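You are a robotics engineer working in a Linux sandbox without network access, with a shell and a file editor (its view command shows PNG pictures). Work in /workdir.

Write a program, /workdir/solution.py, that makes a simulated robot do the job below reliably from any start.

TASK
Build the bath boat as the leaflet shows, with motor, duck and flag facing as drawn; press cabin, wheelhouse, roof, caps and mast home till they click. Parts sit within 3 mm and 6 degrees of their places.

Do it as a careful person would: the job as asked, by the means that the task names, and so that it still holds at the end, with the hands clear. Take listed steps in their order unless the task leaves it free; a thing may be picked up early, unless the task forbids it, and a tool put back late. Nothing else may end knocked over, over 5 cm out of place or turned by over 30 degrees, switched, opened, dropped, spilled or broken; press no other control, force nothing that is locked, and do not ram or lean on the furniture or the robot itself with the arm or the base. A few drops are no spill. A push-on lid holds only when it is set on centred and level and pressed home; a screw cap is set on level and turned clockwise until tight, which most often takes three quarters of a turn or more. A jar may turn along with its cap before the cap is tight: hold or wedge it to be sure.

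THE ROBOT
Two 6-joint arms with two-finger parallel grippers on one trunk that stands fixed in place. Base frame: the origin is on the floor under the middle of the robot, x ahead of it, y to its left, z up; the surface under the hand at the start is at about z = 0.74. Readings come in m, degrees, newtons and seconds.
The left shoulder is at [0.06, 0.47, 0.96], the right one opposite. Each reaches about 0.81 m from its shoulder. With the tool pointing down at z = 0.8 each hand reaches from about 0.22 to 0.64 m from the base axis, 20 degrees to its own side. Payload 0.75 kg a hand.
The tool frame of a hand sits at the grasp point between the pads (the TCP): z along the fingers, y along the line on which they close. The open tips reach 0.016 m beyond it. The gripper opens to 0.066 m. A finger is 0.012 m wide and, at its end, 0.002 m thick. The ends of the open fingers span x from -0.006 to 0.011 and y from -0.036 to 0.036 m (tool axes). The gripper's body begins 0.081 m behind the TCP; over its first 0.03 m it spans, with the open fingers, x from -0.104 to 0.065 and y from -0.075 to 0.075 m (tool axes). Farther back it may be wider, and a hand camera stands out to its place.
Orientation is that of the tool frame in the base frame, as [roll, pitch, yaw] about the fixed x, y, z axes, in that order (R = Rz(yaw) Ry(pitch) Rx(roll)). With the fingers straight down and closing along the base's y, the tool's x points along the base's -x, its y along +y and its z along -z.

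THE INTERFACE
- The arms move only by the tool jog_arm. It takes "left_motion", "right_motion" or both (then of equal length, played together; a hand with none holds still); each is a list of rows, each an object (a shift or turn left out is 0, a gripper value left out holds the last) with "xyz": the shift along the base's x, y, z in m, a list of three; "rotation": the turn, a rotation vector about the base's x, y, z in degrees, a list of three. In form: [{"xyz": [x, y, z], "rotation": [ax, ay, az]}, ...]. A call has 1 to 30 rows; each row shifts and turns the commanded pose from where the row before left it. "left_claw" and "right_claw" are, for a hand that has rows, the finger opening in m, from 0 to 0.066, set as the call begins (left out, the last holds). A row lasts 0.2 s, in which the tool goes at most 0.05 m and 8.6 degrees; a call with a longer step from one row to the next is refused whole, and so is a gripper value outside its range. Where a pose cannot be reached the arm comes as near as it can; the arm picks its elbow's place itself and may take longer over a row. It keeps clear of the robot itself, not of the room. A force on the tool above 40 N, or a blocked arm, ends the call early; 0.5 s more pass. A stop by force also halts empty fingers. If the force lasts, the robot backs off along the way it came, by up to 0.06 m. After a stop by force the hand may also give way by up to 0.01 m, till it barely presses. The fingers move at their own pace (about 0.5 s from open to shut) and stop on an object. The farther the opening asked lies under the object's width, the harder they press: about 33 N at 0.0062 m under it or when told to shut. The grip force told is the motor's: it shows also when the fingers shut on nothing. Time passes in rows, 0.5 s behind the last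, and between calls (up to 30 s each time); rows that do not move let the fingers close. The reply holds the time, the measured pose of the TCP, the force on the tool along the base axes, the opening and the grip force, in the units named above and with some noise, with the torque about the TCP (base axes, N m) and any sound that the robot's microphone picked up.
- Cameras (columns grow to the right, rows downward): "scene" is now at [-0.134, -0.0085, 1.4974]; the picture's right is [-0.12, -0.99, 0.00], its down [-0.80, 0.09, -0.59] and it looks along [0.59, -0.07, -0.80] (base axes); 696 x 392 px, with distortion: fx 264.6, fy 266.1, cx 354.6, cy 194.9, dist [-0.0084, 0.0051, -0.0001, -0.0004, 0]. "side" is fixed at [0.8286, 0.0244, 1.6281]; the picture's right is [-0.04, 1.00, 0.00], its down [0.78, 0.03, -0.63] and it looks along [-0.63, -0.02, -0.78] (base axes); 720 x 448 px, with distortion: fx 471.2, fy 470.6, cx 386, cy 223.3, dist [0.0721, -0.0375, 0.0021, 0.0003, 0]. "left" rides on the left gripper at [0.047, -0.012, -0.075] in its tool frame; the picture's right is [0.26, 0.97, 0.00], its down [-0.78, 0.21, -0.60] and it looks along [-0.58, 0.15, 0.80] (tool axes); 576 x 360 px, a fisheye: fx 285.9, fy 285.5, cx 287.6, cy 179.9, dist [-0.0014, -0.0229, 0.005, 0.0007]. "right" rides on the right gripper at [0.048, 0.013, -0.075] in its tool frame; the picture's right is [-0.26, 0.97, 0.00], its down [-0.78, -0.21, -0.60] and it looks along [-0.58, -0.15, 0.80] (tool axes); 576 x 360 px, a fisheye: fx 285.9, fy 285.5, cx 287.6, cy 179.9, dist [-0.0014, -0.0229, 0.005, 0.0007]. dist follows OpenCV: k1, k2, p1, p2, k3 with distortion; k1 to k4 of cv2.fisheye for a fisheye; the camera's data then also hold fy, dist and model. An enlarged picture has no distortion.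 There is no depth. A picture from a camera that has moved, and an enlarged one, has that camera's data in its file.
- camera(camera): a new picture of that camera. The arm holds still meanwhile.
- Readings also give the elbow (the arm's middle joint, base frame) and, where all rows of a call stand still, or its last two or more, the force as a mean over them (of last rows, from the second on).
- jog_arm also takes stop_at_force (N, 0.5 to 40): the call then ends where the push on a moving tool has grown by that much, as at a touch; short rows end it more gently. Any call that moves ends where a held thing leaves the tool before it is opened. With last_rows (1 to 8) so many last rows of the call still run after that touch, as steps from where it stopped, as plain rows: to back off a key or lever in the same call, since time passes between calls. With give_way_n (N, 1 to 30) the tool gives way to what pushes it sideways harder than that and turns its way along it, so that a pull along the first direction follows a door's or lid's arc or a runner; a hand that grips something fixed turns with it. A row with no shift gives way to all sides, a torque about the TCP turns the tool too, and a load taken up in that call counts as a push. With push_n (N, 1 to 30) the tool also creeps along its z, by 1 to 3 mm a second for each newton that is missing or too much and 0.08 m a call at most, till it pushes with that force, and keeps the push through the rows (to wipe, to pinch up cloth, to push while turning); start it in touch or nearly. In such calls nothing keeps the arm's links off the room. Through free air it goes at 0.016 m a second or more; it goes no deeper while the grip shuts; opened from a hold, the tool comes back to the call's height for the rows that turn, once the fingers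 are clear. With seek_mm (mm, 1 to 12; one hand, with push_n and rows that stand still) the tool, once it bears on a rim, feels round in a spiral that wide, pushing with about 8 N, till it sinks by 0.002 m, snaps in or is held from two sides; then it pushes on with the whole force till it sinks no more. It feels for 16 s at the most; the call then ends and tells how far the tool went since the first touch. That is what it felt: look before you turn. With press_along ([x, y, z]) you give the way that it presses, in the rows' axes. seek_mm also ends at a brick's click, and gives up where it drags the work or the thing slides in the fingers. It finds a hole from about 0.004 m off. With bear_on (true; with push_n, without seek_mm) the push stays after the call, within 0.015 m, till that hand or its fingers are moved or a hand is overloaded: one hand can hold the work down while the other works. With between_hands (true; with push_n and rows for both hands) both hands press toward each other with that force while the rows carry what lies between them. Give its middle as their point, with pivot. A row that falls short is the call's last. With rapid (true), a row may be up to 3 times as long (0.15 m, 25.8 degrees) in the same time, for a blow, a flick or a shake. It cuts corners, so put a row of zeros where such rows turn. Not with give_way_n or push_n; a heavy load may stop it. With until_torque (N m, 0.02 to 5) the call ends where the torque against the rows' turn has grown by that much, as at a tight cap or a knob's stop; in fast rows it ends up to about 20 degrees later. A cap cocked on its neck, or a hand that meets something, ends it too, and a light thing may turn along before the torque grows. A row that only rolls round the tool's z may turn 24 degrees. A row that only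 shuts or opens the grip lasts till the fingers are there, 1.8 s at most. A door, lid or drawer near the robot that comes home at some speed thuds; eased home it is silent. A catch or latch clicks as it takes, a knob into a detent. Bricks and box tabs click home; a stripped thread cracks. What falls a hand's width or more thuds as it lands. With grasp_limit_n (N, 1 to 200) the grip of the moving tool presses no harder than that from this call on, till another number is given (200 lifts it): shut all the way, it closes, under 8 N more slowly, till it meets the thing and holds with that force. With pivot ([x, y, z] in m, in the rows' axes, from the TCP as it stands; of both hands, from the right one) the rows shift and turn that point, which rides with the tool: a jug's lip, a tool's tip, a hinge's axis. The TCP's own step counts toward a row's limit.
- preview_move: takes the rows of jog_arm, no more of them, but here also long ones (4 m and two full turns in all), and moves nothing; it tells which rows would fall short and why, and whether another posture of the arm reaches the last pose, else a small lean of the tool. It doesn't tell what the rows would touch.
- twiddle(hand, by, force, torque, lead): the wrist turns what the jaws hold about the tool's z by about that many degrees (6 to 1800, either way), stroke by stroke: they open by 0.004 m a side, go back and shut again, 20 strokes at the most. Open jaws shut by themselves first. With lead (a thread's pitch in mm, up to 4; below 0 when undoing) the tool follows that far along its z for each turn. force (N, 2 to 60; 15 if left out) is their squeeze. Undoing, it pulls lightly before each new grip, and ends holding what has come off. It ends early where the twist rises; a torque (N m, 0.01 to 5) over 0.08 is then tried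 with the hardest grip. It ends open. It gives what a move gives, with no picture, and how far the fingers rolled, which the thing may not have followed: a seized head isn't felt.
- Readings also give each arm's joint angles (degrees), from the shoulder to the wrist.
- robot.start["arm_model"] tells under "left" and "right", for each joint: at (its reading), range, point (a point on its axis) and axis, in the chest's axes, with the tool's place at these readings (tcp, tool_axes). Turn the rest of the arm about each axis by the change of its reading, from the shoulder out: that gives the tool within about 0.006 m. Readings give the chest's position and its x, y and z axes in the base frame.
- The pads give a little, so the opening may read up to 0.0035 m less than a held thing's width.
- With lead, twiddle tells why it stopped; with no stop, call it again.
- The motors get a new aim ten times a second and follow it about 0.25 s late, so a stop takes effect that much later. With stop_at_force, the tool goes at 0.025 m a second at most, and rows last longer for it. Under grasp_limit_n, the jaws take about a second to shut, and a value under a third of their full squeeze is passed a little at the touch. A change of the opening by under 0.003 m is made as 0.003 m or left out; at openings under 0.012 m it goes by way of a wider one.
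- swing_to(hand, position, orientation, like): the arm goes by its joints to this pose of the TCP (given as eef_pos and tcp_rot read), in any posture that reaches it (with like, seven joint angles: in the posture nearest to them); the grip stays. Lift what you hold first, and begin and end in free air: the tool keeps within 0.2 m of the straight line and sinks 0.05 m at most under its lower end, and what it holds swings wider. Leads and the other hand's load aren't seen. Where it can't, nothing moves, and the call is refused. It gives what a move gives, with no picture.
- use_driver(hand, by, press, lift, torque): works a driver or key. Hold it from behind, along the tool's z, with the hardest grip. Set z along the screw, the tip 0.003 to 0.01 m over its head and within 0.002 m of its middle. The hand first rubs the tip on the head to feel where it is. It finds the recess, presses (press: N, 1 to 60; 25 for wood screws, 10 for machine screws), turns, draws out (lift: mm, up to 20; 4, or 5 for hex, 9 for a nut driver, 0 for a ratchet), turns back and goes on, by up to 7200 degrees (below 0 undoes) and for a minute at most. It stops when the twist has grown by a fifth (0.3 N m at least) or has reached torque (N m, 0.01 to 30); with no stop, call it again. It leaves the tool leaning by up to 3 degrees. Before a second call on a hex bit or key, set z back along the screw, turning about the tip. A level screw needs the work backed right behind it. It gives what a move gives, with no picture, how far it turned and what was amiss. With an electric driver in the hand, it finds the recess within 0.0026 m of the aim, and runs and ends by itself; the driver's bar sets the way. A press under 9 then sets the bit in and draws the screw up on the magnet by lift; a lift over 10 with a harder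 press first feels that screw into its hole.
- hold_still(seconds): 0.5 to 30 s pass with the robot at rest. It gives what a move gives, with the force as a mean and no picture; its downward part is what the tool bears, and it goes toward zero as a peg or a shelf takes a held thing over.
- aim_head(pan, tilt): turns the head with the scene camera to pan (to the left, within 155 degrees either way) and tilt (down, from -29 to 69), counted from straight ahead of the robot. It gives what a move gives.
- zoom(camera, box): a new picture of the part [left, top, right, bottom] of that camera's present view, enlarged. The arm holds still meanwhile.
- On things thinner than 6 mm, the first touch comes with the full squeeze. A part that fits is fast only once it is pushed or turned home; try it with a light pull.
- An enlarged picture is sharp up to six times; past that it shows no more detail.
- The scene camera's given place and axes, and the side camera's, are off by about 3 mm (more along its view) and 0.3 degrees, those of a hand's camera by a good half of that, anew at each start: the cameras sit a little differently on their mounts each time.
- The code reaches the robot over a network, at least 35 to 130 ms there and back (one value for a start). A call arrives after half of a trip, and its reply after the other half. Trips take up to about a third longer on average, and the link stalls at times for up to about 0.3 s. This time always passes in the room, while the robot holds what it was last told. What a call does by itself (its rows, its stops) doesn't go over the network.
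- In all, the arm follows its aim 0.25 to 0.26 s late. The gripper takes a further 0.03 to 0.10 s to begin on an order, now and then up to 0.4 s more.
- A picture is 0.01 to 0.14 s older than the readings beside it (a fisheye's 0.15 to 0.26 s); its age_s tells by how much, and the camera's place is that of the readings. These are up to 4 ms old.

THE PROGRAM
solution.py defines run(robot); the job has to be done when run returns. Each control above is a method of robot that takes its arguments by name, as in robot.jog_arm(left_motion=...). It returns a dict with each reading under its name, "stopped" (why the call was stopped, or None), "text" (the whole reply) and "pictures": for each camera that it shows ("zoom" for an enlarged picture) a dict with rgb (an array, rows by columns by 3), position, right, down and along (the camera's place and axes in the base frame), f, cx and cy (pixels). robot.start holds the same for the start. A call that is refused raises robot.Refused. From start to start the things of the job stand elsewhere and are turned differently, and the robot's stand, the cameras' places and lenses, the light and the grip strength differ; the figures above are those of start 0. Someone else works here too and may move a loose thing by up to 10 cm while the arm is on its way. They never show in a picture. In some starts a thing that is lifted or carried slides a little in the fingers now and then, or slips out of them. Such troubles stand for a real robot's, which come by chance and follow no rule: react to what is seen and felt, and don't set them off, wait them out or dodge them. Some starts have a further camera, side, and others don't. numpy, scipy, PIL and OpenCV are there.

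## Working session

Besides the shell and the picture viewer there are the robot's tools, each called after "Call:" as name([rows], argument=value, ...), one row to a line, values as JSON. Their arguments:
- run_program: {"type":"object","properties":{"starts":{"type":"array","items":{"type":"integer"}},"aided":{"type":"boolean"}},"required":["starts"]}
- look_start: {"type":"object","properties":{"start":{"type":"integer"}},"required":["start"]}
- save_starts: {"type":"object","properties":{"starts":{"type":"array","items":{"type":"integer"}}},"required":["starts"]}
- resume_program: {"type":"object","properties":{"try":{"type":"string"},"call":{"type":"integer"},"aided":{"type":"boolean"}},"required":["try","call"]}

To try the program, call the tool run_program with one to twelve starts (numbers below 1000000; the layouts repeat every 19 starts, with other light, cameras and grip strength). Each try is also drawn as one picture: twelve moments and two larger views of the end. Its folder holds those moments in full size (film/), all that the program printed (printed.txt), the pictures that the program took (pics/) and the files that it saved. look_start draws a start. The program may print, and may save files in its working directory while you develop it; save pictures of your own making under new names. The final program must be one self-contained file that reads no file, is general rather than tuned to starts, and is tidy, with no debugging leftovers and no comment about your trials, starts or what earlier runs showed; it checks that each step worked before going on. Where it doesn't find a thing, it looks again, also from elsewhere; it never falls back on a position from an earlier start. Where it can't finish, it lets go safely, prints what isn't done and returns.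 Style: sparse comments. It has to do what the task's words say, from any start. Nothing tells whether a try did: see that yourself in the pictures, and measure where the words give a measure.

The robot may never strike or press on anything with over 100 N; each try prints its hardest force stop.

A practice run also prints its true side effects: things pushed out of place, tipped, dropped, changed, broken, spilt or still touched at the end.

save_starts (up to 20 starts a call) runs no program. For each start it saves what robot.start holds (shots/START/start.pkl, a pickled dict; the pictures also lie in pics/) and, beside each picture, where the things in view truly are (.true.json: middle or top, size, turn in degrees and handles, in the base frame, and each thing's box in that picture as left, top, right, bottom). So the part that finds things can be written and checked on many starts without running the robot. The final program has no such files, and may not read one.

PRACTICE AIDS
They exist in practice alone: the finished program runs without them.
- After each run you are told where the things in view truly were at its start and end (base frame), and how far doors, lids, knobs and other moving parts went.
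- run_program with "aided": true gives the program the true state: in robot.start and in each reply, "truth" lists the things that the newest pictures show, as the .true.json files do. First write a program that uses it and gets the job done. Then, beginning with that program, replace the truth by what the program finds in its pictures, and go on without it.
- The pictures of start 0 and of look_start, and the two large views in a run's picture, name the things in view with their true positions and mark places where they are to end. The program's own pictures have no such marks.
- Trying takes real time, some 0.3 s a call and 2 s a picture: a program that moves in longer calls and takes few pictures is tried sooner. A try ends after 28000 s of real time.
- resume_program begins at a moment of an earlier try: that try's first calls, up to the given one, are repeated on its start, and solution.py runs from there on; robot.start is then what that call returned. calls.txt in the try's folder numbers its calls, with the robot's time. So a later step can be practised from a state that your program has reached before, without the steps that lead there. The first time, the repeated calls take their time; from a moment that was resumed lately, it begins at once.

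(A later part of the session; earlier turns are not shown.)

View /tmp/m.png

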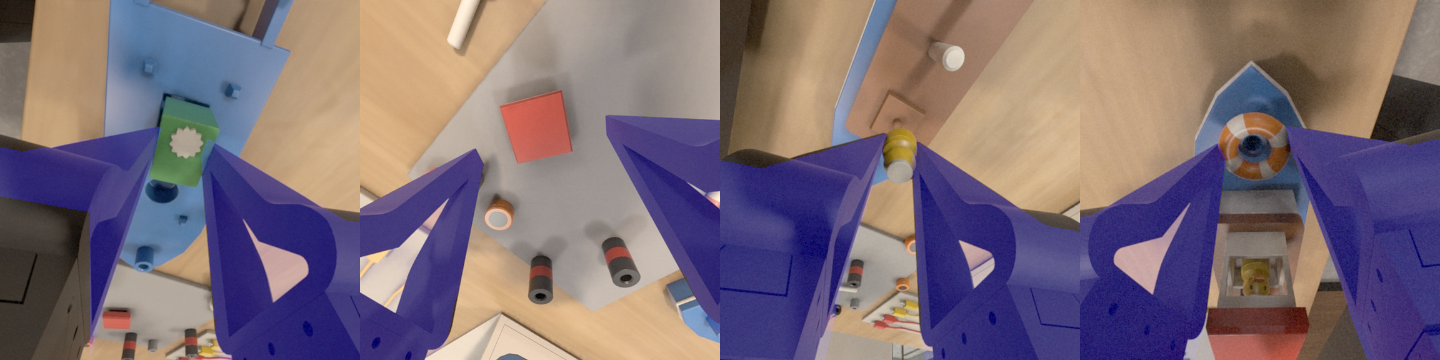

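```bash
cd /workdir; wc -l src/*.py; cat src/o_eyes.py src/p_job.py
```

```text
   101 src/a_math.py
   100 src/b_shape.py
    59 src/c_colour.py
   261 src/c_parts.py
   204 src/d_view.py
   112 src/e_fit.py
   115 src/f_find.py
    54 src/k_kin.py
   135 src/l_belief.py
   255 src/m_plan.py
   206 src/n_arm.py
   298 src/o_eyes.py
   362 src/p_job.py
  2262 total


# ---------------------------------------------------------------- keeping track of the things

SEARCH_ORDER = (HULL, DECK, WHEEL, CABIN, ROOF, MOTOR, CAP, CAP, RING, DUCK, MAST, WHEELHOUSE, FUNNEL, FUNNEL, BALLAST)


def model_doubt(sight, size):
    """How far a fit may be off for the shapes being a little wrong: most along the line of sight."""
    along, shape = np.outer(unit(sight), unit(sight)), 0.12 * MM / size
    shift = (0.1 * MM + 0.001 * norm(sight)) ** 2 * np.eye(3) + (norm(sight) * (0.002 + shape)) ** 2 * along
    return block_diag(shift, (0.1 * DEG + shape) ** 2 * np.eye(3))


def in_line(view, body, others):
    """Those of the others that may hide part of a body."""
    eye = view.T[:3, 3]
    sight, size = middle(*body) - eye, body[0].radius
    hiding = []
    for shape, T in others:
        other = middle(shape, T) - eye
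        cones = sum(math.asin(min(1, r / norm(v))) for r, v in ((size, sight), (shape.radius, other)))
        if shape in FINGERS.values() or (angle(sight, other) < cones and norm(other) - shape.radius < norm(sight) + size):
            hiding.append((shape, T))
    return hiding


def visible_share(view, bodies, hiding):
    uv, z = view.project(apply(bodies[0][1], surface(bodies[0][0], 6)))
    inside = float((view.holds(uv) & (z > 0.02)).mean())
    if inside < 0.1:
        return 0.0
    alone, amid = (len(Drawing(view, bodies + others, len(bodies), 40).inside(9999)[0]) for others in ([], hiding))
    return inside * amid / max(alone, 1)


def convincing(fit):
    return fit.length >= 30 and fit.edges > 0.3 and fit.score > 0.36


class Bench:
    """The two arms and the things on the table, as far as the cameras have shown them."""

    def __init__(self, robot):
        self.robot, self.belief = robot, Belief()
        self.arms = [Arm(robot, self.belief, name) for name in ("left", "right")]
        self.things = [Thing(self.belief, kind) for kind in SEARCH_ORDER]
        self.hull, self.furniture, self.boards = self.things[0], [(STAND, np.eye(4))], []
        self.caution, self.given_up = 20, []

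    @property
    def fixtures(self):
        return self.furniture + [board.body for board in self.boards]

    def bodies(self, *without):
        held = [arm.held for arm in self.arms]
        return self.fixtures + [t.body for t in self.things if t.placed and t not in without and t not in held]

    def relief(self, *without):
        return Relief(self.bodies(*without))

    def group(self, thing):
        return [thing] + [t for t in self.things if t.parent is thing and t.built]

    def inside(self, P):
        return self.between_boards.find_simplex(P[..., :2]) >= 0

    def park(self, arm):
        if not arm.parked:
            goal = pose([0.25, 0.46 * arm.side, 1.08], DOWN)
            arm.fly(goal, self.relief() if self.boards else Relief([(STAND, np.eye(4)), (UNSEEN, np.eye(4))]), self.caution)
            arm.parked = True

    def fly(self, arm, goal, descent=0.0):
        self.park(self.arms[arm is self.arms[0]])
        arm.fly(goal, self.relief(), self.caution, descent)

    def overview(self):
        """A sharp picture of the table from the head, with the arms out of the way."""
        for arm in self.arms:
            self.park(arm)
        self.robot.aim_head(pan=0, tilt=52)
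        whole = View(self.robot.camera(camera="scene")["pictures"]["scene"])
        uv = whole.project(np.array(list(itertools.product((0.18, 0.72), (-0.62, 0.62), (0.74, 0.8)))))[0]
        tile = whole.size // 6
        low, high = np.maximum(uv.min(0), 0), np.minimum(uv.max(0), whole.size) - tile
        xs, ys = (np.linspace(a, b, math.ceil((b - a) / (n - 3)) + 1).astype(int) for a, b, n in zip(low, high, tile))
        boxes = [[int(v) for v in (x, y, x + tile[0], y + tile[1])] for y in ys for x in xs]
        return View(stitched([self.robot.zoom(camera="scene", box=box)["pictures"]["zoom"] for box in boxes]))

    def survey(self):
        view = self.overview()
        self.search(view, self.hull, region(0.17, 0.56, -0.62, 0.62))
        for kind, side in zip(BOARDS, (1, -1)):
            fit = find(view, kind, self.bodies(), region(0.17, 0.5, *sorted((0.1 * side, 0.55 * side))), 3)
            if fit is None or fit.edges < 0.2:
                raise Trouble("the parts boards are not in sight")
            self.boards.append(Thing(self.belief, kind))
            self.boards[-1].reset(pose([*fit.T[:2, 3], TABLE], rz(heading(fit.T))), doubts(4, 0.1, 0.02, 1))
        self.centre = np.mean([board.T[:3, 3] for board in self.boards], 0)
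        self.between_boards = Delaunay(np.vstack([apply(board.T, board.shape.convex)[:, :2] for board in self.boards]))
        for kind, offset in ((LEAFLET, (0.3, 0, 0)), (TRAY, (0.29, 0.4, 0)), (TRAY, (0.29, -0.4, 0))):
            T = fit_near(view, kind, self.centre + offset, self.bodies()).T
            self.furniture.append((kind.shape, pose([*T[:2, 3], TABLE], rz(heading(T)))))
        for thing in self.things:
            if not thing.known:
                self.search(view, thing, self.near_boards(0.0))

    def near_boards(self, more):
        x, y, _ = self.centre
        return region(max(0.17, x - 0.14 - more), x + 0.21 + more, y - 0.53 - more, y + 0.53 + more)

    def search(self, view, thing, allowed, least=0.4):
        others = [t.body for t in self.things if t.known and not t.parent and t is not thing]
        others += [finger.body for arm in self.arms for finger in arm.fingers]
        fit = find(view, thing.kind, self.fixtures + others, allowed, wrong=thing.wrong)
        if fit and fit.score > least and fit.edges > 0.25:
            self.put_at(thing, fit.T)
        elif fit and fit.score > (thing.hunch[0] if thing.hunch else 0.25):
            thing.hunch = fit.score, fit.T

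    def put_at(self, thing, T):
        thing.reset(T, doubts(5, 4, 6, 6) if thing is not self.hull else doubts(5, 4, 1, 3))
        thing.known = thing.placed = True
        thing.rested = thing.sure = False
        thing.hunch = None
        self.rest(thing)

    def rest(self, thing):
        """Takes in that a loose thing touches the ground, and lies flat on it where it can."""
        if thing.rested or thing.parent:
            return
        T, H, P = thing.T, thing.relative_to(None), self.belief.P
        points = apply(T, thing.shape.convex)
        unsure = max(math.sqrt(b.relative_to(thing)[k] @ P @ b.relative_to(thing)[k]) for k in (0, 1)
                     for b in [min(self.boards, key=lambda b: norm(b.middle - thing.middle))]) if self.boards else 0
        heights = np.array([ground(points, self.fixtures, sign * (0.001 + unsure)) for sign in (-1, 1)])
        flat = levelled(thing.kind, -T[2, :3])
        upright = abs(flat[2]) > 0.5
        axes = np.array([unit(np.cross(T[:3, 2], EZ))] if thing.kind.rolls and not upright else [EX, EY])
        turn = axes @ rotvec(align(T[:3, :3] @ flat, -EZ))
        wobble = math.sqrt(np.diag(axes @ H[3:] @ P @ H[3:].T @ axes.T).max())
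        even = np.ptp(heights) == 0 or thing is self.hull
        lies_flat = norm(turn) < 15 * DEG if even else norm(turn) < 2.5 * DEG and wobble < 1.2 * DEG
        if lies_flat and (upright or thing.kind not in (DUCK, MAST)):
            height = TABLE if thing is self.hull else heights.max()
            rise = height + ((thing.shape.convex - thing.shape.middle) @ flat).max() - thing.middle[2]
            rows, residual = np.vstack([H[2], axes @ H[3:]]), np.r_[rise, turn]
            spread = np.array([0.25 * MM] + [0.1 * DEG + 0.1 * MM / thing.shape.radius] * len(axes))
        elif even or (wobble < 2 * DEG and norm(turn) > 4 * DEG):
            k = points[:, 2].argmin()
            if np.ptp(heights[:, k]) > 0 and points[k, 2] > TABLE + 0.004:
                return
            rows = (lever(points[k] - thing.middle) @ H)[2:3]
            residual, spread = np.array([heights[0, k] - points[k, 2]]), np.array([0.5 * MM + wobble * thing.shape.radius / 2])
        else:
            return
        if np.all(residual ** 2 < 12 * (np.diag(rows @ P @ rows.T) + 4 * spread ** 2)):
            self.belief.observe(rows, residual, spread)
            thing.rested = len(rows) > 1 or wobble < DEG

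    def track(self, view, camera, group, hiding):
        """Fits a rigid group to a hand's picture and, if that convinces, takes it into the belief."""
        for again in (False, True):
            view.T, bodies, others = camera.T, [t.body for t in group], [t.body for t in hiding]
            others = in_line(view, bodies[0], others)
            centre = middle(*bodies[0])
            H = lever(centre) @ (group[0].jacobian() - camera.jacobian())
            doubt = H @ self.belief.P @ H.T + model_doubt(centre - view.T[:3, 3], bodies[0][0].radius)
            outline = Drawing(view, bodies + others, len(bodies), 60).outline(60)
            if len(outline.P) < 12:
                return None
            J = sensitivity(view, *outline.locate(view), centre)
            reach, guess = 2.5 * math.sqrt(np.percentile(((J @ doubt) * J).sum(1), 80)), None
            if again:
                reach = 6
            elif reach > 16:
                small = view.reduced(min(reach / 16, 8))
                guess = best_shift(small, bodies, others, 18)[1][0][1]
                reach = min(reach, 4 * view.f / small.f + 6)
            fit = Fit(view, bodies, doubt, others, max(reach, 6), guess)
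            if not convincing(fit) or fit.change @ fit.prior @ fit.change > 60:
                fit.taken = False
                return fit
            final = again or (guess is None and norm(fit.change[:3]) < 2 * MM and norm(fit.change[3:]) < 2 * DEG)
            self.belief.absorb(H, doubt, fit, final)
            fit.taken = True
            if final:
                return fit

    def hiding(self, arm, group):
        return arm.fingers + [t for t in self.things if t.known and t not in group and t is not self.arms[arm is self.arms[0]].held]

    def look(self, arm, *focus):
        """Takes a picture with a hand's camera and follows up the things in it. Returns those that were recognised."""
        self.view = view = arm.photo()
        eye, seen, missed = view.T[:3, 3], [], []
        if not arm.held and arm.width > 0.06 and self.caution:
            self.track(view, arm.camera, arm.fingers, [])
        near = [t for t in self.things if t.known and (t in focus or not t.parent or t is arm.held)
                and norm(t.middle - eye) < 0.3 + t.shape.radius]
        for thing in sorted(near, key=lambda t: (t in focus and t is not self.hull, -t.shape.radius / norm(t.middle - eye))):
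            view.T, group = arm.camera.T, self.group(thing)
            hiding = self.hiding(arm, group)
            share = visible_share(view, [t.body for t in group], in_line(view, thing.body, [t.body for t in hiding]))
            if share < (0.12 if thing in focus or thing is self.hull else 0.5):
                continue
            fit = self.track(view, arm.camera, group, hiding)
            if fit and fit.taken:
                seen.append(thing)
                if share > 0.7 and not thing.built and (thing in focus or not thing.sure):
                    self.check_twins(view, arm, thing, fit)
                self.rest(thing)
            elif share > (0.3 if thing in focus or thing is self.hull else 0.75) and not thing.parent:
                missed.append(thing)
        for board in self.boards if seen and self.caution else ():
            if norm(board.middle - eye) < 0.35:
                self.track(view, arm.camera, [board], self.hiding(arm, []))
        for thing in seen:
            self.rest(thing)
        for thing in missed:
            if self.find_again(view, arm, thing):
                seen.append(thing)
        return seen

    def check_twins(self, view, arm, thing, fit):
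        view.T = arm.camera.T
        fit = Fit(view, [thing.body], doubts(1.5, 1.5, 4, 12), fit.others, 6)
        best = best_twin(view, thing.kind, fit, doubts(1.5, 1.5, 4, 12), fit.others, 0.06 if thing.sure else 0.02)
        if best is not fit:
            thing.local, thing.rested = thing.local @ inv(thing.T) @ best.T, False
            thing.loosen(doubts(1.5, 1.5, 4, 8))
            self.track(view, arm.camera, [thing], self.hiding(arm, [thing]))
        thing.sure = thing.sure or norm(thing.middle - view.T[:3, 3]) < 0.2

    def find_again(self, view, arm, thing):
        """Looks round the place where a thing was expected; if it is not there, it counts as lost."""
        group = self.group(thing)
        hiding = self.hiding(arm, group)
        thing.loosen(doubts(4, 3, 5, 8) if thing is not self.hull else doubts(8, 0.3, 0.3, 4))
        fit = self.track(view, arm.camera, group, hiding)
        if not (fit and fit.taken) and thing is not self.hull:
            view.T = arm.camera.T
            fit = fit_near(view, thing.kind, thing.middle, self.fixtures + [t.body for t in hiding])
            if fit.edges > 0.4 and fit.score > 0.5 and apart(thing.shape, fit.T, [t.body for t in hiding]):
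                self.put_at(thing, fit.T)
                fit = self.track(view, arm.camera, group, hiding)
            else:
                fit = None
        thing.known, thing.rested = bool(fit and fit.taken), False
        if not thing.known and not thing.sure:
            thing.wrong.append(thing.middle)
        return thing.known

    def vantage(self, arm, target, away, turn=None):
        """A pose from which a hand's camera sees a spot from so far away, and what it costs."""
        yaws = np.arange(0, 360, 15) * DEG
        sight = apply(arm.mount, away * unit([0, -0.12, 1]))
        T = np.array([pose(target - rz(yaw) @ DOWN @ sight, rz(yaw) @ DOWN) for yaw in yaws])
        cost = posture_cost(arm.tool, T) + (0 if turn is None else 1 - np.cos(yaws - turn))
        cost[self.relief().clearance(placed(T, arm.points(WIDE)), 15 + self.caution)[0] < (15 + self.caution) * MM] = np.inf
        return T[cost.argmin()], cost.min()

    def tour(self, more=0.0):
        """Each hand looks over its side of the table, which also tells how it truly sits."""
        spots = ((0.0, 0.0, 1.0), (0.1, 0.2, 2.6), (0.1, 0.42, 0.8), (-0.04, 0.4, -1.2), (-0.04, 0.2, 0.0))
        for arm in self.arms:
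            for x, y, turn in spots:
                target = self.centre + [x, y * arm.side, 0] if y or not self.hull.known else self.hull.middle
                T, cost = self.vantage(arm, target, 0.27, -turn * arm.side)
                if np.isfinite(cost) and not arm.held:
                    self.fly(arm, T)
                    arm.grip(WIDE)
                    self.look(arm)
                    for thing in self.things:
                        if not thing.known:
< truncated lines 292-346 >
...)

    def aim(self, height):
        """The way down slants inward while there is room, so that shoulder and elbow never have to turn back."""
        slant = SLANT * np.clip(height - self.clear - 0.002, 0, 0.03) * self.arm.outward(self.goal)
        return shifted(self.goal, self.aside + slant + height * EZ) @ inv(self.part.local), self.point


class Builder(Bench):
    def __init__(self, robot):
        super().__init__(robot)
        self.hold, self.shunned = None, []

    def mate(self, seat):
        return next(t for t in self.things if t.kind is seat.mate)

    def misfit(self, part, seat):
        """Shift and turn from the nearest right place to a part, in the mate's axes."""
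        goal = min((seat.local @ fit for fit in part.kind.fits), key=lambda T: norm(gap(T, inv(self.mate(seat).T) @ part.T)[3:]))
        here = inv(self.mate(seat).T) @ part.T
        turn = gap(goal, here)[3:]
        if len(part.kind.fits) >= 24:
            turn = rotvec(align(goal[:3, 2], here[:3, 2]))
        return np.r_[middle(part.shape, here) - middle(part.shape, goal), turn]

    def stops(self, part, seat, relief, all_ways):
        kind, now = part.kind, levelled(part.kind, -part.T[2, :3])
        downs = [] if kind is MAST else [kind.rests[0]]
        if abs(now[2]) < 0.5:
            downs.append(now)
        if all_ways:
            downs += [levelled(kind, down) for down in kind.rests[1:]]
        spots = free_spots(self.arms, relief, self.inside, min(kind.shape.radius, 0.05), 2 if all_ways else 4)
        stops = [resting(kind.shape, down, a * DEG, spot) for spot in spots for a in range(0, 360, 30) for down in downs]
        if kind is MAST:
            stops += [self.mate(seat).T @ seat.local @ pose(R=rz(a * DEG)) for a in range(15, 360, 15)]
        return stops

    def next_move(self, part, seat):
        relief = self.relief(part)
        goals = [self.mate(seat).T @ seat.local @ fit for fit in part.kind.fits]
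        best = None
        for effort in range(3):
            stops = self.stops(part, seat, relief, effort == 2) if effort else ()
            best = plan(self.arms, part.kind, part.T, goals, relief, stops, seat.entry, True, 0.0, self.hold, self.shunned)
            if best and (effort or best.cost < EXTRA_MOVE + 0.5):
                return best
        raise Trouble(f"no way to take the {part.name} to its place")

    def way_in(self, part, move, relief):
        """The direction from which the open fingers can reach a grasp."""
        T = part.T @ move.grasp
        ways = [unit(EZ - T[:3, 1] * T[2, 1]), -T[:3, 2]]
        play = (move.opening - move.width) / 2

        def bumps(way):
            poses = np.array([shifted(T, way * d) for d in (0.006, 0.014, 0.024, 0.036)])
            room = room_cost(relief, move.arm.side, poses, np.full(4, move.width), np.full(4, play))
            return np.isinf(room).sum() + sum(not Grasps.clear(part.kind, inv(part.T) @ P, move.width, play) for P in poses)

        return min(ways, key=bumps)

    def over(self, arm, T, relief, width, least):
        """The pose raised until the hand, opened so wide, is clear of all things."""
        clearance = relief.clearance(placed(T[None], arm.points(width)), 8)[0][0]
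        return shifted(T, EZ * max(least, 0.012 - clearance))

    def check(self, arm, thing, *more):
        if thing not in self.look(arm, thing, *more):
            raise Trouble(f"the {thing.name} is not where it was")

    def pick(self, part, move):
        arm, planned = move.arm, part.T
        way = self.way_in(part, move, self.relief(part))

        def grasp(back):
            return shifted(part.T @ move.grasp, way * back + 0.5 * SLANT * back * arm.outward(part.T))

        hover = self.over(arm, grasp(0.035), self.relief(), WIDE, 0.005)
        self.fly(arm, hover, 0.015)
        if arm.width < WIDE - 0.002:
            arm.grip(WIDE)
        self.check(arm, part)
        change = gap(planned, part.T)
        if norm(middle(part.shape, planned) - part.middle) > 0.004 or norm(change[3:]) > 6 * DEG:
            return False
        arm.steer(grasp(0.032), move.pinch)
        arm.grip(move.opening)
        arm.steer(grasp(0.022), move.pinch)
        self.look(arm, part)
        if not part.known:
            raise Trouble(f"the {part.name} has moved")
        arm.reach(grasp(0.014), move.pinch, (0.6, 2, 1.2), 3)
        arm.steer(grasp(0.005), move.pinch, 0.005)
        arm.steer(grasp(0.0), move.pinch, 0.003, slack=(0.5, 0.35, 1.2))
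        arm.reach(grasp(0.0), move.pinch, (0.8, 0.6, 1.5), 1)
        arm.grip(0)
        if not -0.0045 < arm.width - move.width < 0.002:
            self.shunned.append(move)
            arm.grip(move.opening)
            arm.steer(shifted(arm.tool.T, way * 0.035))
            part.loosen(doubts(3, 1, 5, 10))
            raise Trouble(f"the fingers missed the {part.name}")
        self.grasped(part, move)
        return True

    def grasped(self, part, move):
        """Takes in that the closed fingers have centred the part and squared it up."""
        arm = move.arm
        part.hand_over(arm.tool)
        part.loosen(np.diag(np.square([0.6 * MM, 2 * MM, 0.6 * MM, 4 * DEG, 2 * DEG, 4 * DEG])))
        centre, axis = apply(move.grasp, move.pinch), move.grasp[:3, 1]
        if part.kind.rolls and abs(axis[2]) < 0.5:
            axis = unit(part.local[1, :3] * [1, 1, 0])
            centre = centre * [0, 0, 1]
        H = np.zeros((3, len(self.belief.P)))
        H[:, part.slot] = np.vstack([lever(apply(part.local, centre) - apply(part.local, part.pivot))[1], np.eye(6)[[3, 5]]])
        turn = rotvec(align(part.local[:3, :3] @ axis, EY))
        self.belief.observe(H, np.r_[-apply(part.local, centre)[1], turn[[0, 2]]], [0.3 * MM, DEG, DEG])
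        arm.held, self.hold = part, move
        part.rested = part.built = False

    def lift(self, arm, height):
        start = arm.tool.T
        for up in np.linspace(0.006, height, math.ceil(height / 0.025) + 1):
            arm.steer(shifted(start, up * EZ), pace=0.004 if up < 0.01 else 0.008, slack=(0.5, 1.5, 1.5))

    def see_held(self, arm, *more):
        part = arm.held
        part.loosen(doubts(0.4, 0.4, 1, 1))
        seen = self.look(arm, part, *more)
        if part not in seen:
            part.loosen(doubts(3, 3, 10, 10))
            seen = self.look(arm, part, *more)
        return seen

    def watch(self, placing):
        """Looks at the held part and at where it is going."""
        part, move, mate = placing.part, placing.move, placing.mate
        self.see_held(move.arm, *([self.hull, mate] if mate else []))
        if mate and not self.hull.known:
            raise Trouble("the boat has moved")
        slid = gap(move.grasp, inv(part.local))
        if norm(apply(part.local @ move.grasp, move.pinch) - move.pinch) > 0.004 or norm(slid[3:]) > 10 * DEG:
            raise Trouble(f"the {part.name} has slid in the fingers")
        if norm(placing.goal[:3, 3] - move.goal[:3, 3]) > 0.012:
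            raise Trouble("the boat has shifted")

    def put(self, part, move, seat):
        """Sets the held part down at the move's goal, on the boat or on the table."""
        arm = move.arm
        on_boat = seat and norm((self.mate(seat).T @ seat.local)[:3, 3] - move.goal[:3, 3]) < 0.04
        entry, clicks = (seat.entry, seat.clicks and move.final) if on_boat else (0.0, False)
        placing = Placing(part, move, self.mate(seat) if on_boat else None, seat.clear if on_boat else 0.0)
        self.fly(arm, placing.aim(entry + 0.03)[0], 0.015)
        self.watch(placing)
        for stages in ((0.021, 0.014), (0.009, 0.005)) if on_boat else ((0.02, 0.012),):
            for above in stages:
                arm.steer(*placing.aim(entry + above))
            self.watch(placing)
        arm.clicked = False
        if on_boat:
            self.engage(placing, entry)
        self.lower(placing)
        if on_boat and (placing.height > 0.0018 or clicks):
            self.push_home(placing, clicks)
        if placing.height > 0.003 and not arm.clicked:
            self.shunned.append(move)
            self.lift(arm, entry + 0.015)
            self.hull.loosen(doubts(2, 0, 0, 1))
            raise Trouble(f"the {part.name} does not go in")
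        self.release(placing)
        part.snapped = arm.clicked

    def engage(self, placing, entry):
        """Dips the part into its seat; where it lands on the rim, it shakes it, then tries again a little aside."""
        arm = placing.arm

        def engaged():
            return placing.height < entry - 0.0028 or arm.clicked

        for placing.aside in PECKS:
            arm.steer(*placing.aim(entry + 0.0025))
            arm.reach(*placing.aim(entry + 0.0015), tries=3)
            arm.steer(*placing.aim(entry - 0.0045), 0.0025, True)
            for radius in (0.0015, 0.003):
                if not engaged():
                    self.sink(placing, entry - 0.005)
                if not engaged():
                    arm.shake(placing.point, radius)
            if engaged():
                return
            arm.steer(*placing.aim(entry + 0.012), 0.004)
            arm.steer(*placing.aim(entry + 0.006))
            self.hull.loosen(doubts(0.7, 0, 0, 0.4))
            self.watch(placing)
        self.shunned.append(placing.move)
        self.lift(arm, 0.015)
        raise Trouble(f"the {placing.part.name} does not find its seat")

    def sink(self, placing, height):
        """Goes straight down from wherever the seat has guided the part."""
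        aside, placing.aside = placing.aside, placing.offset * [1, 1, 0]
        placing.arm.steer(*placing.aim(height), 0.004, True, (0.5, 0.4, 0.8))
        placing.aside = aside

    def lower(self, placing):
        arm, stalls = placing.arm, 0
        while placing.height > 0.0008 and not arm.clicked and stalls < (3 if placing.height > 0.003 and placing.mate else 1):
            before = placing.height
            self.sink(placing, before - 0.012 if before > 0.016 else 0.003 * (before > 0.006))
            if before - placing.height < 0.001:
                stalls += 1
                if placing.height > 0.003 and placing.mate:
                    arm.shake(placing.point, 0.002)

    def push_home(self, placing, clicks):
        """Pushes harder step by step until the part has clicked or, if it has no click, is down."""
        arm = placing.arm
        for force in (10, 16, 21, 26, 30, 33, 35, 35) if clicks else (8, 12, 16, 20, 24):
            if arm.clicked or (placing.height < 0.001 and not clicks):
                break
            arm.press(force)
        arm.press(3)

    def release(self, placing):
        arm, part, move, mate = placing.arm, placing.part, placing.move, placing.mate
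        arm.grip(move.opening)
        arm.held = self.hold = None
        if mate:
            self.hull.loosen(doubts(1, 0, 0, 0.5))
            self.seat(part, placing.goal)
        else:
            part.hand_over(None)
            part.loosen(doubts(1.5, 1, 5, 3))
            self.rest(part)
        move.grasp = inv(part.T) @ arm.tool.T
        way = self.way_in(part, move, self.relief(part))
        start = arm.tool.T
        arm.steer(shifted(start, way * 0.008), move.pinch, 0.004, slack=(0.5, 1.5, 1.5))
        arm.steer(shifted(start, way * 0.03), move.pinch, slack=(0.5, 1.5, 1.5))
        clear = self.over(arm, arm.tool.T, self.relief(), WIDE, 0.0)
        if clear[2, 3] > arm.tool.T[2, 3] + 0.006:
            arm.steer(clear, pace=0.015, slack=(1, 1.5, 1.5))
        arm.grip(WIDE)

    def seat(self, part, goal):
        """Takes in that a part stands in its seat, where a round one keeps its turn."""
        spin = heading(inv(goal) @ part.T) * part.kind.rolls
        part.reset(goal @ pose(R=rz(spin)), doubts(0.5, 0.5, 1, 2.5), self.hull)

    def recover(self):
        """After trouble: the hands go up a little, and what has left one of them counts as lost."""
        for arm in self.arms:
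            if arm.held and arm.width < self.hold.width - 0.006:
                arm.held.hand_over(None)
                arm.held.known = arm.held.placed = False
                arm.held = self.hold = None
            if not arm.parked and arm.stopped:
                arm.follow([arm.tool.q])
                self.lift(arm, 0.02)

    def berth(self):
        """Brings the hull to where both arms can work on it."""
        for _ in range(6):
            try:
                self.locate(self.hull)
                relief = self.relief(self.hull)
                parts = [(t.kind, t.T if t.placed else self.hull.T) for t in self.things]
                poses, costs, stay = berths(self.arms, self.hull.T, parts, relief, self.inside)
                if stay[0] and not self.hold:
                    return
                move = plan(self.arms, HULL, self.hull.T, poses[~stay], relief, (), 0.0, False, costs[~stay], self.hold, self.shunned)
                if not move:
                    return
                if self.hold or self.pick(self.hull, move):
                    self.lift(move.arm, 0.02)
                    self.put(self.hull, move, None)
                    self.check(move.arm, self.hull)
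                    return
            except Trouble:
                self.recover()

    def install(self, seat):
        loose = [t for t in self.things if t.kind is seat.kind and not t.built]
        part = min(loose, key=lambda t: (not t.known, norm(t.middle - self.hull.middle)))
        self.shunned, reason = [], "it does not sit right"
        for _ in range(8):
            try:
                self.locate(part, self.hull)
                move = self.next_move(part, seat)
                if not self.hold:
                    seated = part.parent is self.hull
                    if not self.pick(part, move):
                        continue
                    self.lift(move.arm, seat.entry + 0.012 if seated else 0.02)
                self.put(part, move, seat)
                self.look(move.arm, part, self.hull, *[self.mate(seat)] * move.final)
                if move.final and self.sits(part, seat) and (part.snapped or not seat.clicks):
                    part.built = True
                    return
            except Trouble as trouble:
                reason = str(trouble)
                self.recover()
        raise Trouble(f"the {part.name} is not in place: {reason}")

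    def sits(self, part, seat):
        off = self.misfit(part, seat)
        return norm(off[:2]) < 0.0025 and abs(off[2]) < 0.0025 and norm(off[3:]) < 4.5 * DEG

    def build(self):
        self.survey()
        self.tour()
        self.caution = 0
        self.berth()
        for seat in STEPS:
            self.install(seat)

    def finish(self):
        for arm in self.arms:
            self.park(arm)


def run(robot):
    builder = Builder(robot)
    try:
        builder.build()
    except Trouble as trouble:
        print("The boat is not finished:", trouble)
    builder.finish()
```

```bash
cd /workdir; cat src/n_arm.py src/l_belief.py
```

```text
# ---------------------------------------------------------------- moving an arm

DOWN = np.diag([-1.0, 1, -1])
WIDE = 0.066
PLAY = np.array([0.11, 0.9, 0.45, 0.12, 0.22, 0.13]) * DEG
STIFFNESS = np.array([120, 240, 240, 80, 80, 30])
STILL = {"xyz": [0, 0, 0]}


class Trouble(Exception):
    pass


class Finger:
    def __init__(self, arm, side):
        self.arm, self.side, self.jacobian = arm, side, arm.tool.jacobian

    @property
    def body(self):
        return FINGERS[self.side], self.arm.tool.T @ pose(self.side * self.arm.width / 2 * EY)


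class Arm:
    """Drives one arm by its joints, allowing for their sag and for the play that friction gives them."""

    def __init__(self, robot, belief, name):
        start = robot.start
        self.robot, self.name, self.side = robot, name, 1 if name == "left" else -1
        self.kin = Kinematics(start["arm_model"][name], start["chest position"])
        self.tool = Tool(belief, self.kin)
        self.fingers = [Finger(self, side) for side in (1, -1)]
        self.housing = housing_points(self.side)
        self.held, self.parked, self.clicked = None, False, False
        self.read(start)
        self.take_stock()
        self.mount = inv(self.reading) @ camera_pose(start["pictures"][name])
        self.camera = Frame(belief, self.mount, doubts(2.5, 2.5, 0.25, 0.25), self.tool)

    def read(self, reply):
        told = {key.split("_", 1)[1]: value for key, value in reply.items() if key.startswith(self.name + "_")}
        self.reading = pose(told["eef_pos"], Rotation.from_euler("xyz", told["tcp_rot"], degrees=True).as_matrix())
        self.width, self.force = told["width"], np.array(told.get("mean force", told["contact_force"]))
        self.clicked |= any(sound in reply["text"] for sound in ("snap", "click"))
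        self.stopped = reply.get("stopped") or ("out of reach" if "out of reach" in reply["text"] else None)
        self.match(self.reading, np.radians(np.delete(told["joint angles"], 2)) * self.kin.signs)

    def match(self, T, q):
        """Sharpens the rounded joint readings by the tool's read pose."""
        weights = 1 / np.repeat([0.05 * MM, 0.05 * DEG], 3)
        for _ in range(2):
            J = weights[:, None] * self.kin.jacobian(q)
            q = q + np.linalg.solve(J.T @ J + np.eye(6) / (0.5 * DEG) ** 2, J.T @ (weights * gap(self.kin.forward(q), T)))
        self.tool.read(q)

    def take_stock(self):
        self.command, self.order = self.reading, self.tool.q
        self.sag = np.zeros(6)

    def photo(self):
        picture = self.robot.zoom(camera=self.name, box=[108, 0, 468, 360])["pictures"]["zoom"]
        self.match(camera_pose(picture) @ inv(self.mount), self.tool.q)
        return View(picture, self.camera.T)

    def send(self, orders, **options):
        rows = []
        for order in orders:
            T = self.kin.forward(order)
            step = gap(self.command, T)
            n = int(max(norm(step[:3]) / 0.048, norm(step[3:]) / (8.4 * DEG))) + 1
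            rows += [{"xyz": (step[:3] / n).tolist(), "rotation": np.degrees(step[3:] / n).tolist()}] * n
            self.command, self.order = T, order
        rows += [STILL] * (2 if rows else 3)
        for first in range(0, len(rows), 30):
            try:
                self.read(self.robot.jog_arm(**{self.name + "_motion": rows[first:first + 30]}, **options))
            except self.robot.Refused as refusal:
                self.stopped = str(refusal)
            if self.stopped:
                self.take_stock()
                raise Trouble(self.stopped)

    def grip(self, width):
        self.send([], **{self.name + "_claw": float(np.clip(width, 0, WIDE))})

    @property
    def taken(self):
        """How much of each joint's play is taken up, from -1 to 1."""
        return np.clip((self.order - self.tool.q - self.sag) / PLAY, -1, 1)

    def follow(self, path, pace=0.04, touching=False):
        """Moves through these joint readings, and learns from where it ends unless it may be touching something."""
        path = np.array([self.tool.q, *path])
        poses = [self.kin.forward(q) for q in path]
        steps = np.array([gap(a, b) for a, b in zip(poses, poses[1:])])
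        lengths = np.maximum(np.linalg.norm(steps[:, :3], axis=1) / pace,
                             np.linalg.norm(steps[:, 3:], axis=1) / (8 * DEG)) + 1e-9
        rows = np.arange(int(lengths.sum() + 2.6))
        speeds = np.minimum(np.minimum(rows, rows[::-1]) + 0.5, 2.0)
        marks = np.cumsum(speeds) / speeds.sum() * lengths.sum()
        track = np.column_stack([np.interp(marks, np.r_[0, np.cumsum(lengths)], column) for column in path.T])
        taken, orders = self.taken, []
        for last, q in zip([path[0], *track], track):
            before, taken = taken, np.where(np.abs(q - last) > 1e-8, np.sign(q - last), taken)
            if not orders and np.abs(taken - before).max() > 0.5:
                orders.append(last + self.sag + taken * PLAY)
            orders.append(q + self.sag + taken * PLAY)
        self.parked = False
        self.send(orders)
        if not touching:
            driven, over = np.ptp(path, axis=0) > 0, self.tool.q - path[-1]
            trust = np.where(driven, 0.85, 0.5 * (over * taken > 0.2 * DEG))
            self.sag = self.sag + trust * (self.order - self.tool.q - self.sag - np.sign(taken) * PLAY)

    def press(self, force):
        """Shifts the command so that the motors bear straight down with so many newtons."""
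        T, axes, points = self.kin.chain(self.tool.q)
        torque = np.cross(axes, T[:3, 3] - points)[:, 2] * (self.force[2] - force)
        torque += 0.5 * np.cross(axes, points[4] - points)[:, :2] @ self.force[:2]
        self.send([self.order + share * torque / STIFFNESS for share in (0.4, 0.75, 1)])

    def shake(self, point, radius):
        """Circles a point of the tool with the waist and the wrist, while shoulder and elbow keep pushing."""
        light = np.array([0.7, 0, 0, 1, 1, 0])
        J = self.miss(self.tool.T, point, self.tool.q)[1][:3] * light
        ways = light[:, None] * np.linalg.pinv(J, 0.15)[:, :2]
        turns = np.arange(17) * math.pi / 4
        swings = radius * (np.minimum(np.minimum(turns, turns[::-1]) / 2, 1) * [np.cos(turns), np.sin(turns)]).T @ ways.T
        centre = np.where(light > 0, self.tool.q + self.sag, self.order)
        self.send([*(centre + swings[1:] + np.sign(np.diff(swings, axis=0)) * PLAY), centre])

    def miss(self, goal, point, q):
        """How far a point of the tool is from where it should be, and how the joints change that."""
        T = self.tool.at(q)
        here = apply(T, point)
        J = lever(here - T[:3, 3]) @ block_diag(*[self.tool.parent.T[:3, :3]] * 2) @ self.kin.jacobian(q + self.tool.offsets)
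        return np.r_[apply(goal, point) - here, gap(T, goal)[3:]], J

    def steer(self, goal, point=np.zeros(3), pace=0.008, touching=False, slack=(0.35, 0.7, 0.7)):
        """A short move toward a true pose; joints that would have to turn back for little gain stay still."""
        weights = 1 / np.array([slack[0] * MM] * 2 + [slack[1] * MM] + [slack[2] * DEG] * 3)
        q = want = self.tool.q
        for _ in range(5):
            error, J = self.miss(goal, point, want)
            J = weights[:, None] * J
            want = want + np.linalg.solve(J.T @ J + np.eye(6) / (6 * DEG) ** 2, J.T @ (weights * error))
        options, taken = [], self.taken
        for used in map(np.array, itertools.product((True, False), repeat=6)):
            A, change = J[:, used], np.zeros(6)
            change[used] = (want - q)[used] + np.linalg.solve(
                A.T @ A + np.eye(used.sum()) / DEG ** 2, A.T @ J[:, ~used] @ (want - q)[~used])
            unsure = (0.015 * DEG + 0.15 * PLAY * np.abs(np.sign(change) - taken)) * used
            options.append((norm(J @ (q + change - want)) ** 2 + norm(J * unsure) ** 2, change))
        change = min(options, key=lambda option: option[0])[1]
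        if change.any():
            self.follow([q + change], pace, touching)
        return change.any()

    def reach(self, goal, point=np.zeros(3), slack=(0.35, 1.5, 0.7), tries=4):
        for _ in range(tries):
            error = self.miss(goal, point, self.tool.q)[0]
            if (norm(error[:2]) < 1.3 * slack[0] * MM and abs(error[2]) < 1.3 * slack[1] * MM
                    and norm(error[3:]) < 1.5 * slack[2] * DEG) or not self.steer(goal, point, slack=slack):
                break

    def outward(self, T):
        return unit((T[:3, 3] - self.kin.shoulder) * [1, 1, 0])

    def points(self, width=None):
        half = (self.width if width is None else width) / 2
        P = [P + out * half for P, out in (TIPS, SHANKS)] + [self.housing]
        return np.vstack(P + ([apply(self.held.local, surface(self.held.shape, 6))] if self.held else []))

    def column(self, T, height, pull, near):
        """Joint readings from a pose straight up to a height, drawn in by pull or as the reach demands."""
        path = []
        rise = max(0.0, height - T[2, 3])
        for up in np.linspace(0, rise, int(rise / 0.02) + 2):
            arm = T[:3, 3] + up * EZ - self.kin.hand * T[:3, 2] - self.kin.shoulder
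            limit = max(0.985 * (self.kin.upper + self.kin.fore), norm(arm - up * EZ))
            inward = max(norm(arm[:2]) - math.sqrt(limit ** 2 - arm[2] ** 2), min(pull, max(0, up - 0.03)))
            goal = inv(self.tool.parent.T) @ shifted(T, up * EZ - inward * unit(arm * [1, 1, 0]))
            near = self.kin.nearest(goal, near + self.tool.offsets) - self.tool.offsets
            path.append(near)
        return path

    def route(self, goal, relief, margin, descent):
        """Up, across and down to a pose, no higher than the things on the way demand."""
        start, points, routes = self.tool.T, self.points(), []
        lowest = min(max(start[2, 3], goal[2, 3] + descent), min(start[2, 3], goal[2, 3]) + 0.1)
        for height, pull in itertools.product(lowest + np.arange(0, 0.25, 0.02), (0, 0.06)):
            up = self.column(start, height, pull, self.tool.q)
            down = self.column(goal, height, pull, self.tool.joints_for(goal))[::-1]
            across = np.linspace(up[-1], down[0], int(np.abs(down[0] - up[-1]) @ [30, 30, 20, 10, 10, 5]) + 2)
            P = placed(np.array([self.tool.at(q) for q in across]), points)
            fair, tight = (c.min() for c in relief.clearance(P, 15 + margin, 7))
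            routes.append((min(tight, 0.02) - 0.001 * len(routes) ** 0.5, [up, across, down]))
            if fair > (14 + margin) * MM:
                return routes[-1][1]
        return max(routes, key=lambda route: route[0])[1]

    def fly(self, goal, relief, margin, descent=0.0):
        for leg in self.route(goal, relief, margin, descent):
            if np.abs(leg[-1] - leg[0]).max() > 0.3 * DEG:
                self.follow(leg[1:])


# ---------------------------------------------------------------- what is believed to be where

def lever(p):
    """Takes a motion (shift of the origin, turn) to the same motion told at the point p."""
    M = np.eye(6)
    M[:3, 3:] = -skew(p)
    return M


class Belief:
    """A Kalman filter over the errors of all frames: the arms' joints, the cameras and the things."""

    def __init__(self):
        self.frames, self.P = [], np.zeros((0, 0))

    def add(self, frame, doubt):
        self.frames.append(frame)
        self.P = block_diag(self.P, doubt)
        return slice(len(self.P) - 6, len(self.P))

    def shift(self, x):
        for frame in self.frames:
            frame.correct(x[frame.slot])

    def observe(self, H, residual, spread):
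        gain = self.P @ H.T @ np.linalg.inv(H @ self.P @ H.T + np.diag(np.square(spread)))
        self.shift(gain @ residual)
        self.narrow(gain @ H @ self.P)

    def absorb(self, H, doubt, fit, final=True):
        gain = self.P @ H.T @ np.linalg.inv(doubt)
        self.shift(gain @ fit.change)
        if final:
            self.narrow(gain @ (doubt - np.linalg.inv(fit.information + np.linalg.inv(doubt))) @ gain.T)

    def narrow(self, gained):
        self.P -= (gained + gained.T) / 2


class Frame:
    """A pose within its parent, whose error is a shift of its pivot and a turn about that, in the parent's axes."""

    def __init__(self, belief, local, doubt, parent=None, pivot=(0, 0, 0)):
        self.belief, self.local, self.parent, self.pivot = belief, local, parent, np.array(pivot, float)
        self.slot = belief.add(self, doubt)

    @property
    def T(self):
        return self.parent.T @ self.local if self.parent else self.local

    def own_jacobian(self):
        R = self.parent.T[:3, :3] if self.parent else np.eye(3)
        return lever(-apply(self.T, self.pivot)) @ block_diag(R, R)

    def jacobian(self):
        J = self.parent.jacobian() if self.parent else np.zeros((6, len(self.belief.P)))
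        J[:, self.slot] = self.own_jacobian()
        return J

    def correct(self, error):
        p = apply(self.local, self.pivot)
        self.local = pose(p + error[:3], rot(error[3:])) @ pose(-p) @ self.local

    def relative_to(self, other):
        return lever(apply(self.T, self.pivot)) @ (self.jacobian() - (other.jacobian() if other else 0))

    def loosen(self, doubt):
        self.belief.P[self.slot, self.slot] += doubt

    def reset(self, T, doubt, parent=None):
        self.parent, self.local = parent, inv(parent.T) @ T if parent else T
        P = self.belief.P
        P[self.slot], P[:, self.slot] = 0, 0
        self.loosen(doubt)

    def hand_over(self, parent):
        T, J = self.T, self.jacobian() - (parent.jacobian() if parent else 0)
        self.parent, self.local = parent, inv(parent.T) @ T if parent else T
        A = np.eye(len(self.belief.P))
        A[self.slot] = np.linalg.solve(self.own_jacobian(), J)
        self.belief.P = A @ self.belief.P @ A.T


class Tool(Frame):
    """A hand's true pose: the joint readings plus an offset each, on a base that stands a little off."""

    def __init__(self, belief, kin):
        self.kin, self.q, self.offsets = kin, np.zeros(6), np.zeros(6)
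        base = Frame(belief, np.eye(4), doubts(2, 2, 0.5, 1), pivot=kin.shoulder)
        super().__init__(belief, np.eye(4), np.diag(np.square(np.array([1, 1.2, 1.5, 2.5, 2.5, 2.5]) * DEG)), base)

    def read(self, q):
        self.loosen(np.eye(6) * (0.035 * DEG) ** 2 * norm(q - self.q) / (30 * DEG))
        self.q = q
        self.local = self.kin.forward(q + self.offsets)

    def own_jacobian(self):
        _, axes, points = self.kin.chain(self.q + self.offsets)
        axes, points = axes @ self.parent.T[:3, :3].T, apply(self.parent.T, points)
        return np.vstack([np.cross(points, axes).T, axes.T])

    def correct(self, error):
        self.offsets = self.offsets + error
        self.local = self.kin.forward(self.q + self.offsets)

    def at(self, q):
        return self.parent.T @ self.kin.forward(q + self.offsets)

    def joints_for(self, T):
        return self.kin.solve(inv(self.parent.T) @ T) - self.offsets


class Thing(Frame):
    """known: it is where it is believed to be. placed: it has been seen at all. sure: no twin pose is likelier."""

    def __init__(self, belief, kind):
        super().__init__(belief, np.eye(4), np.eye(6), pivot=kind.shape.middle)
        self.kind, self.shape, self.name = kind, kind.shape, kind.name
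        self.known = self.placed = self.sure = self.rested = self.built = self.snapped = False
        self.hunch, self.wrong = None, []

    def loosen(self, doubt):
        axis = self.local[:3, 2] * (self.kind.folds == 24)
        keep = block_diag(np.eye(3), np.eye(3) - np.outer(axis, axis))
        super().loosen(keep @ doubt @ keep)

    @property
    def body(self):
        return self.shape, self.T

    @property
    def middle(self):
        return middle(self.shape, self.T)
```

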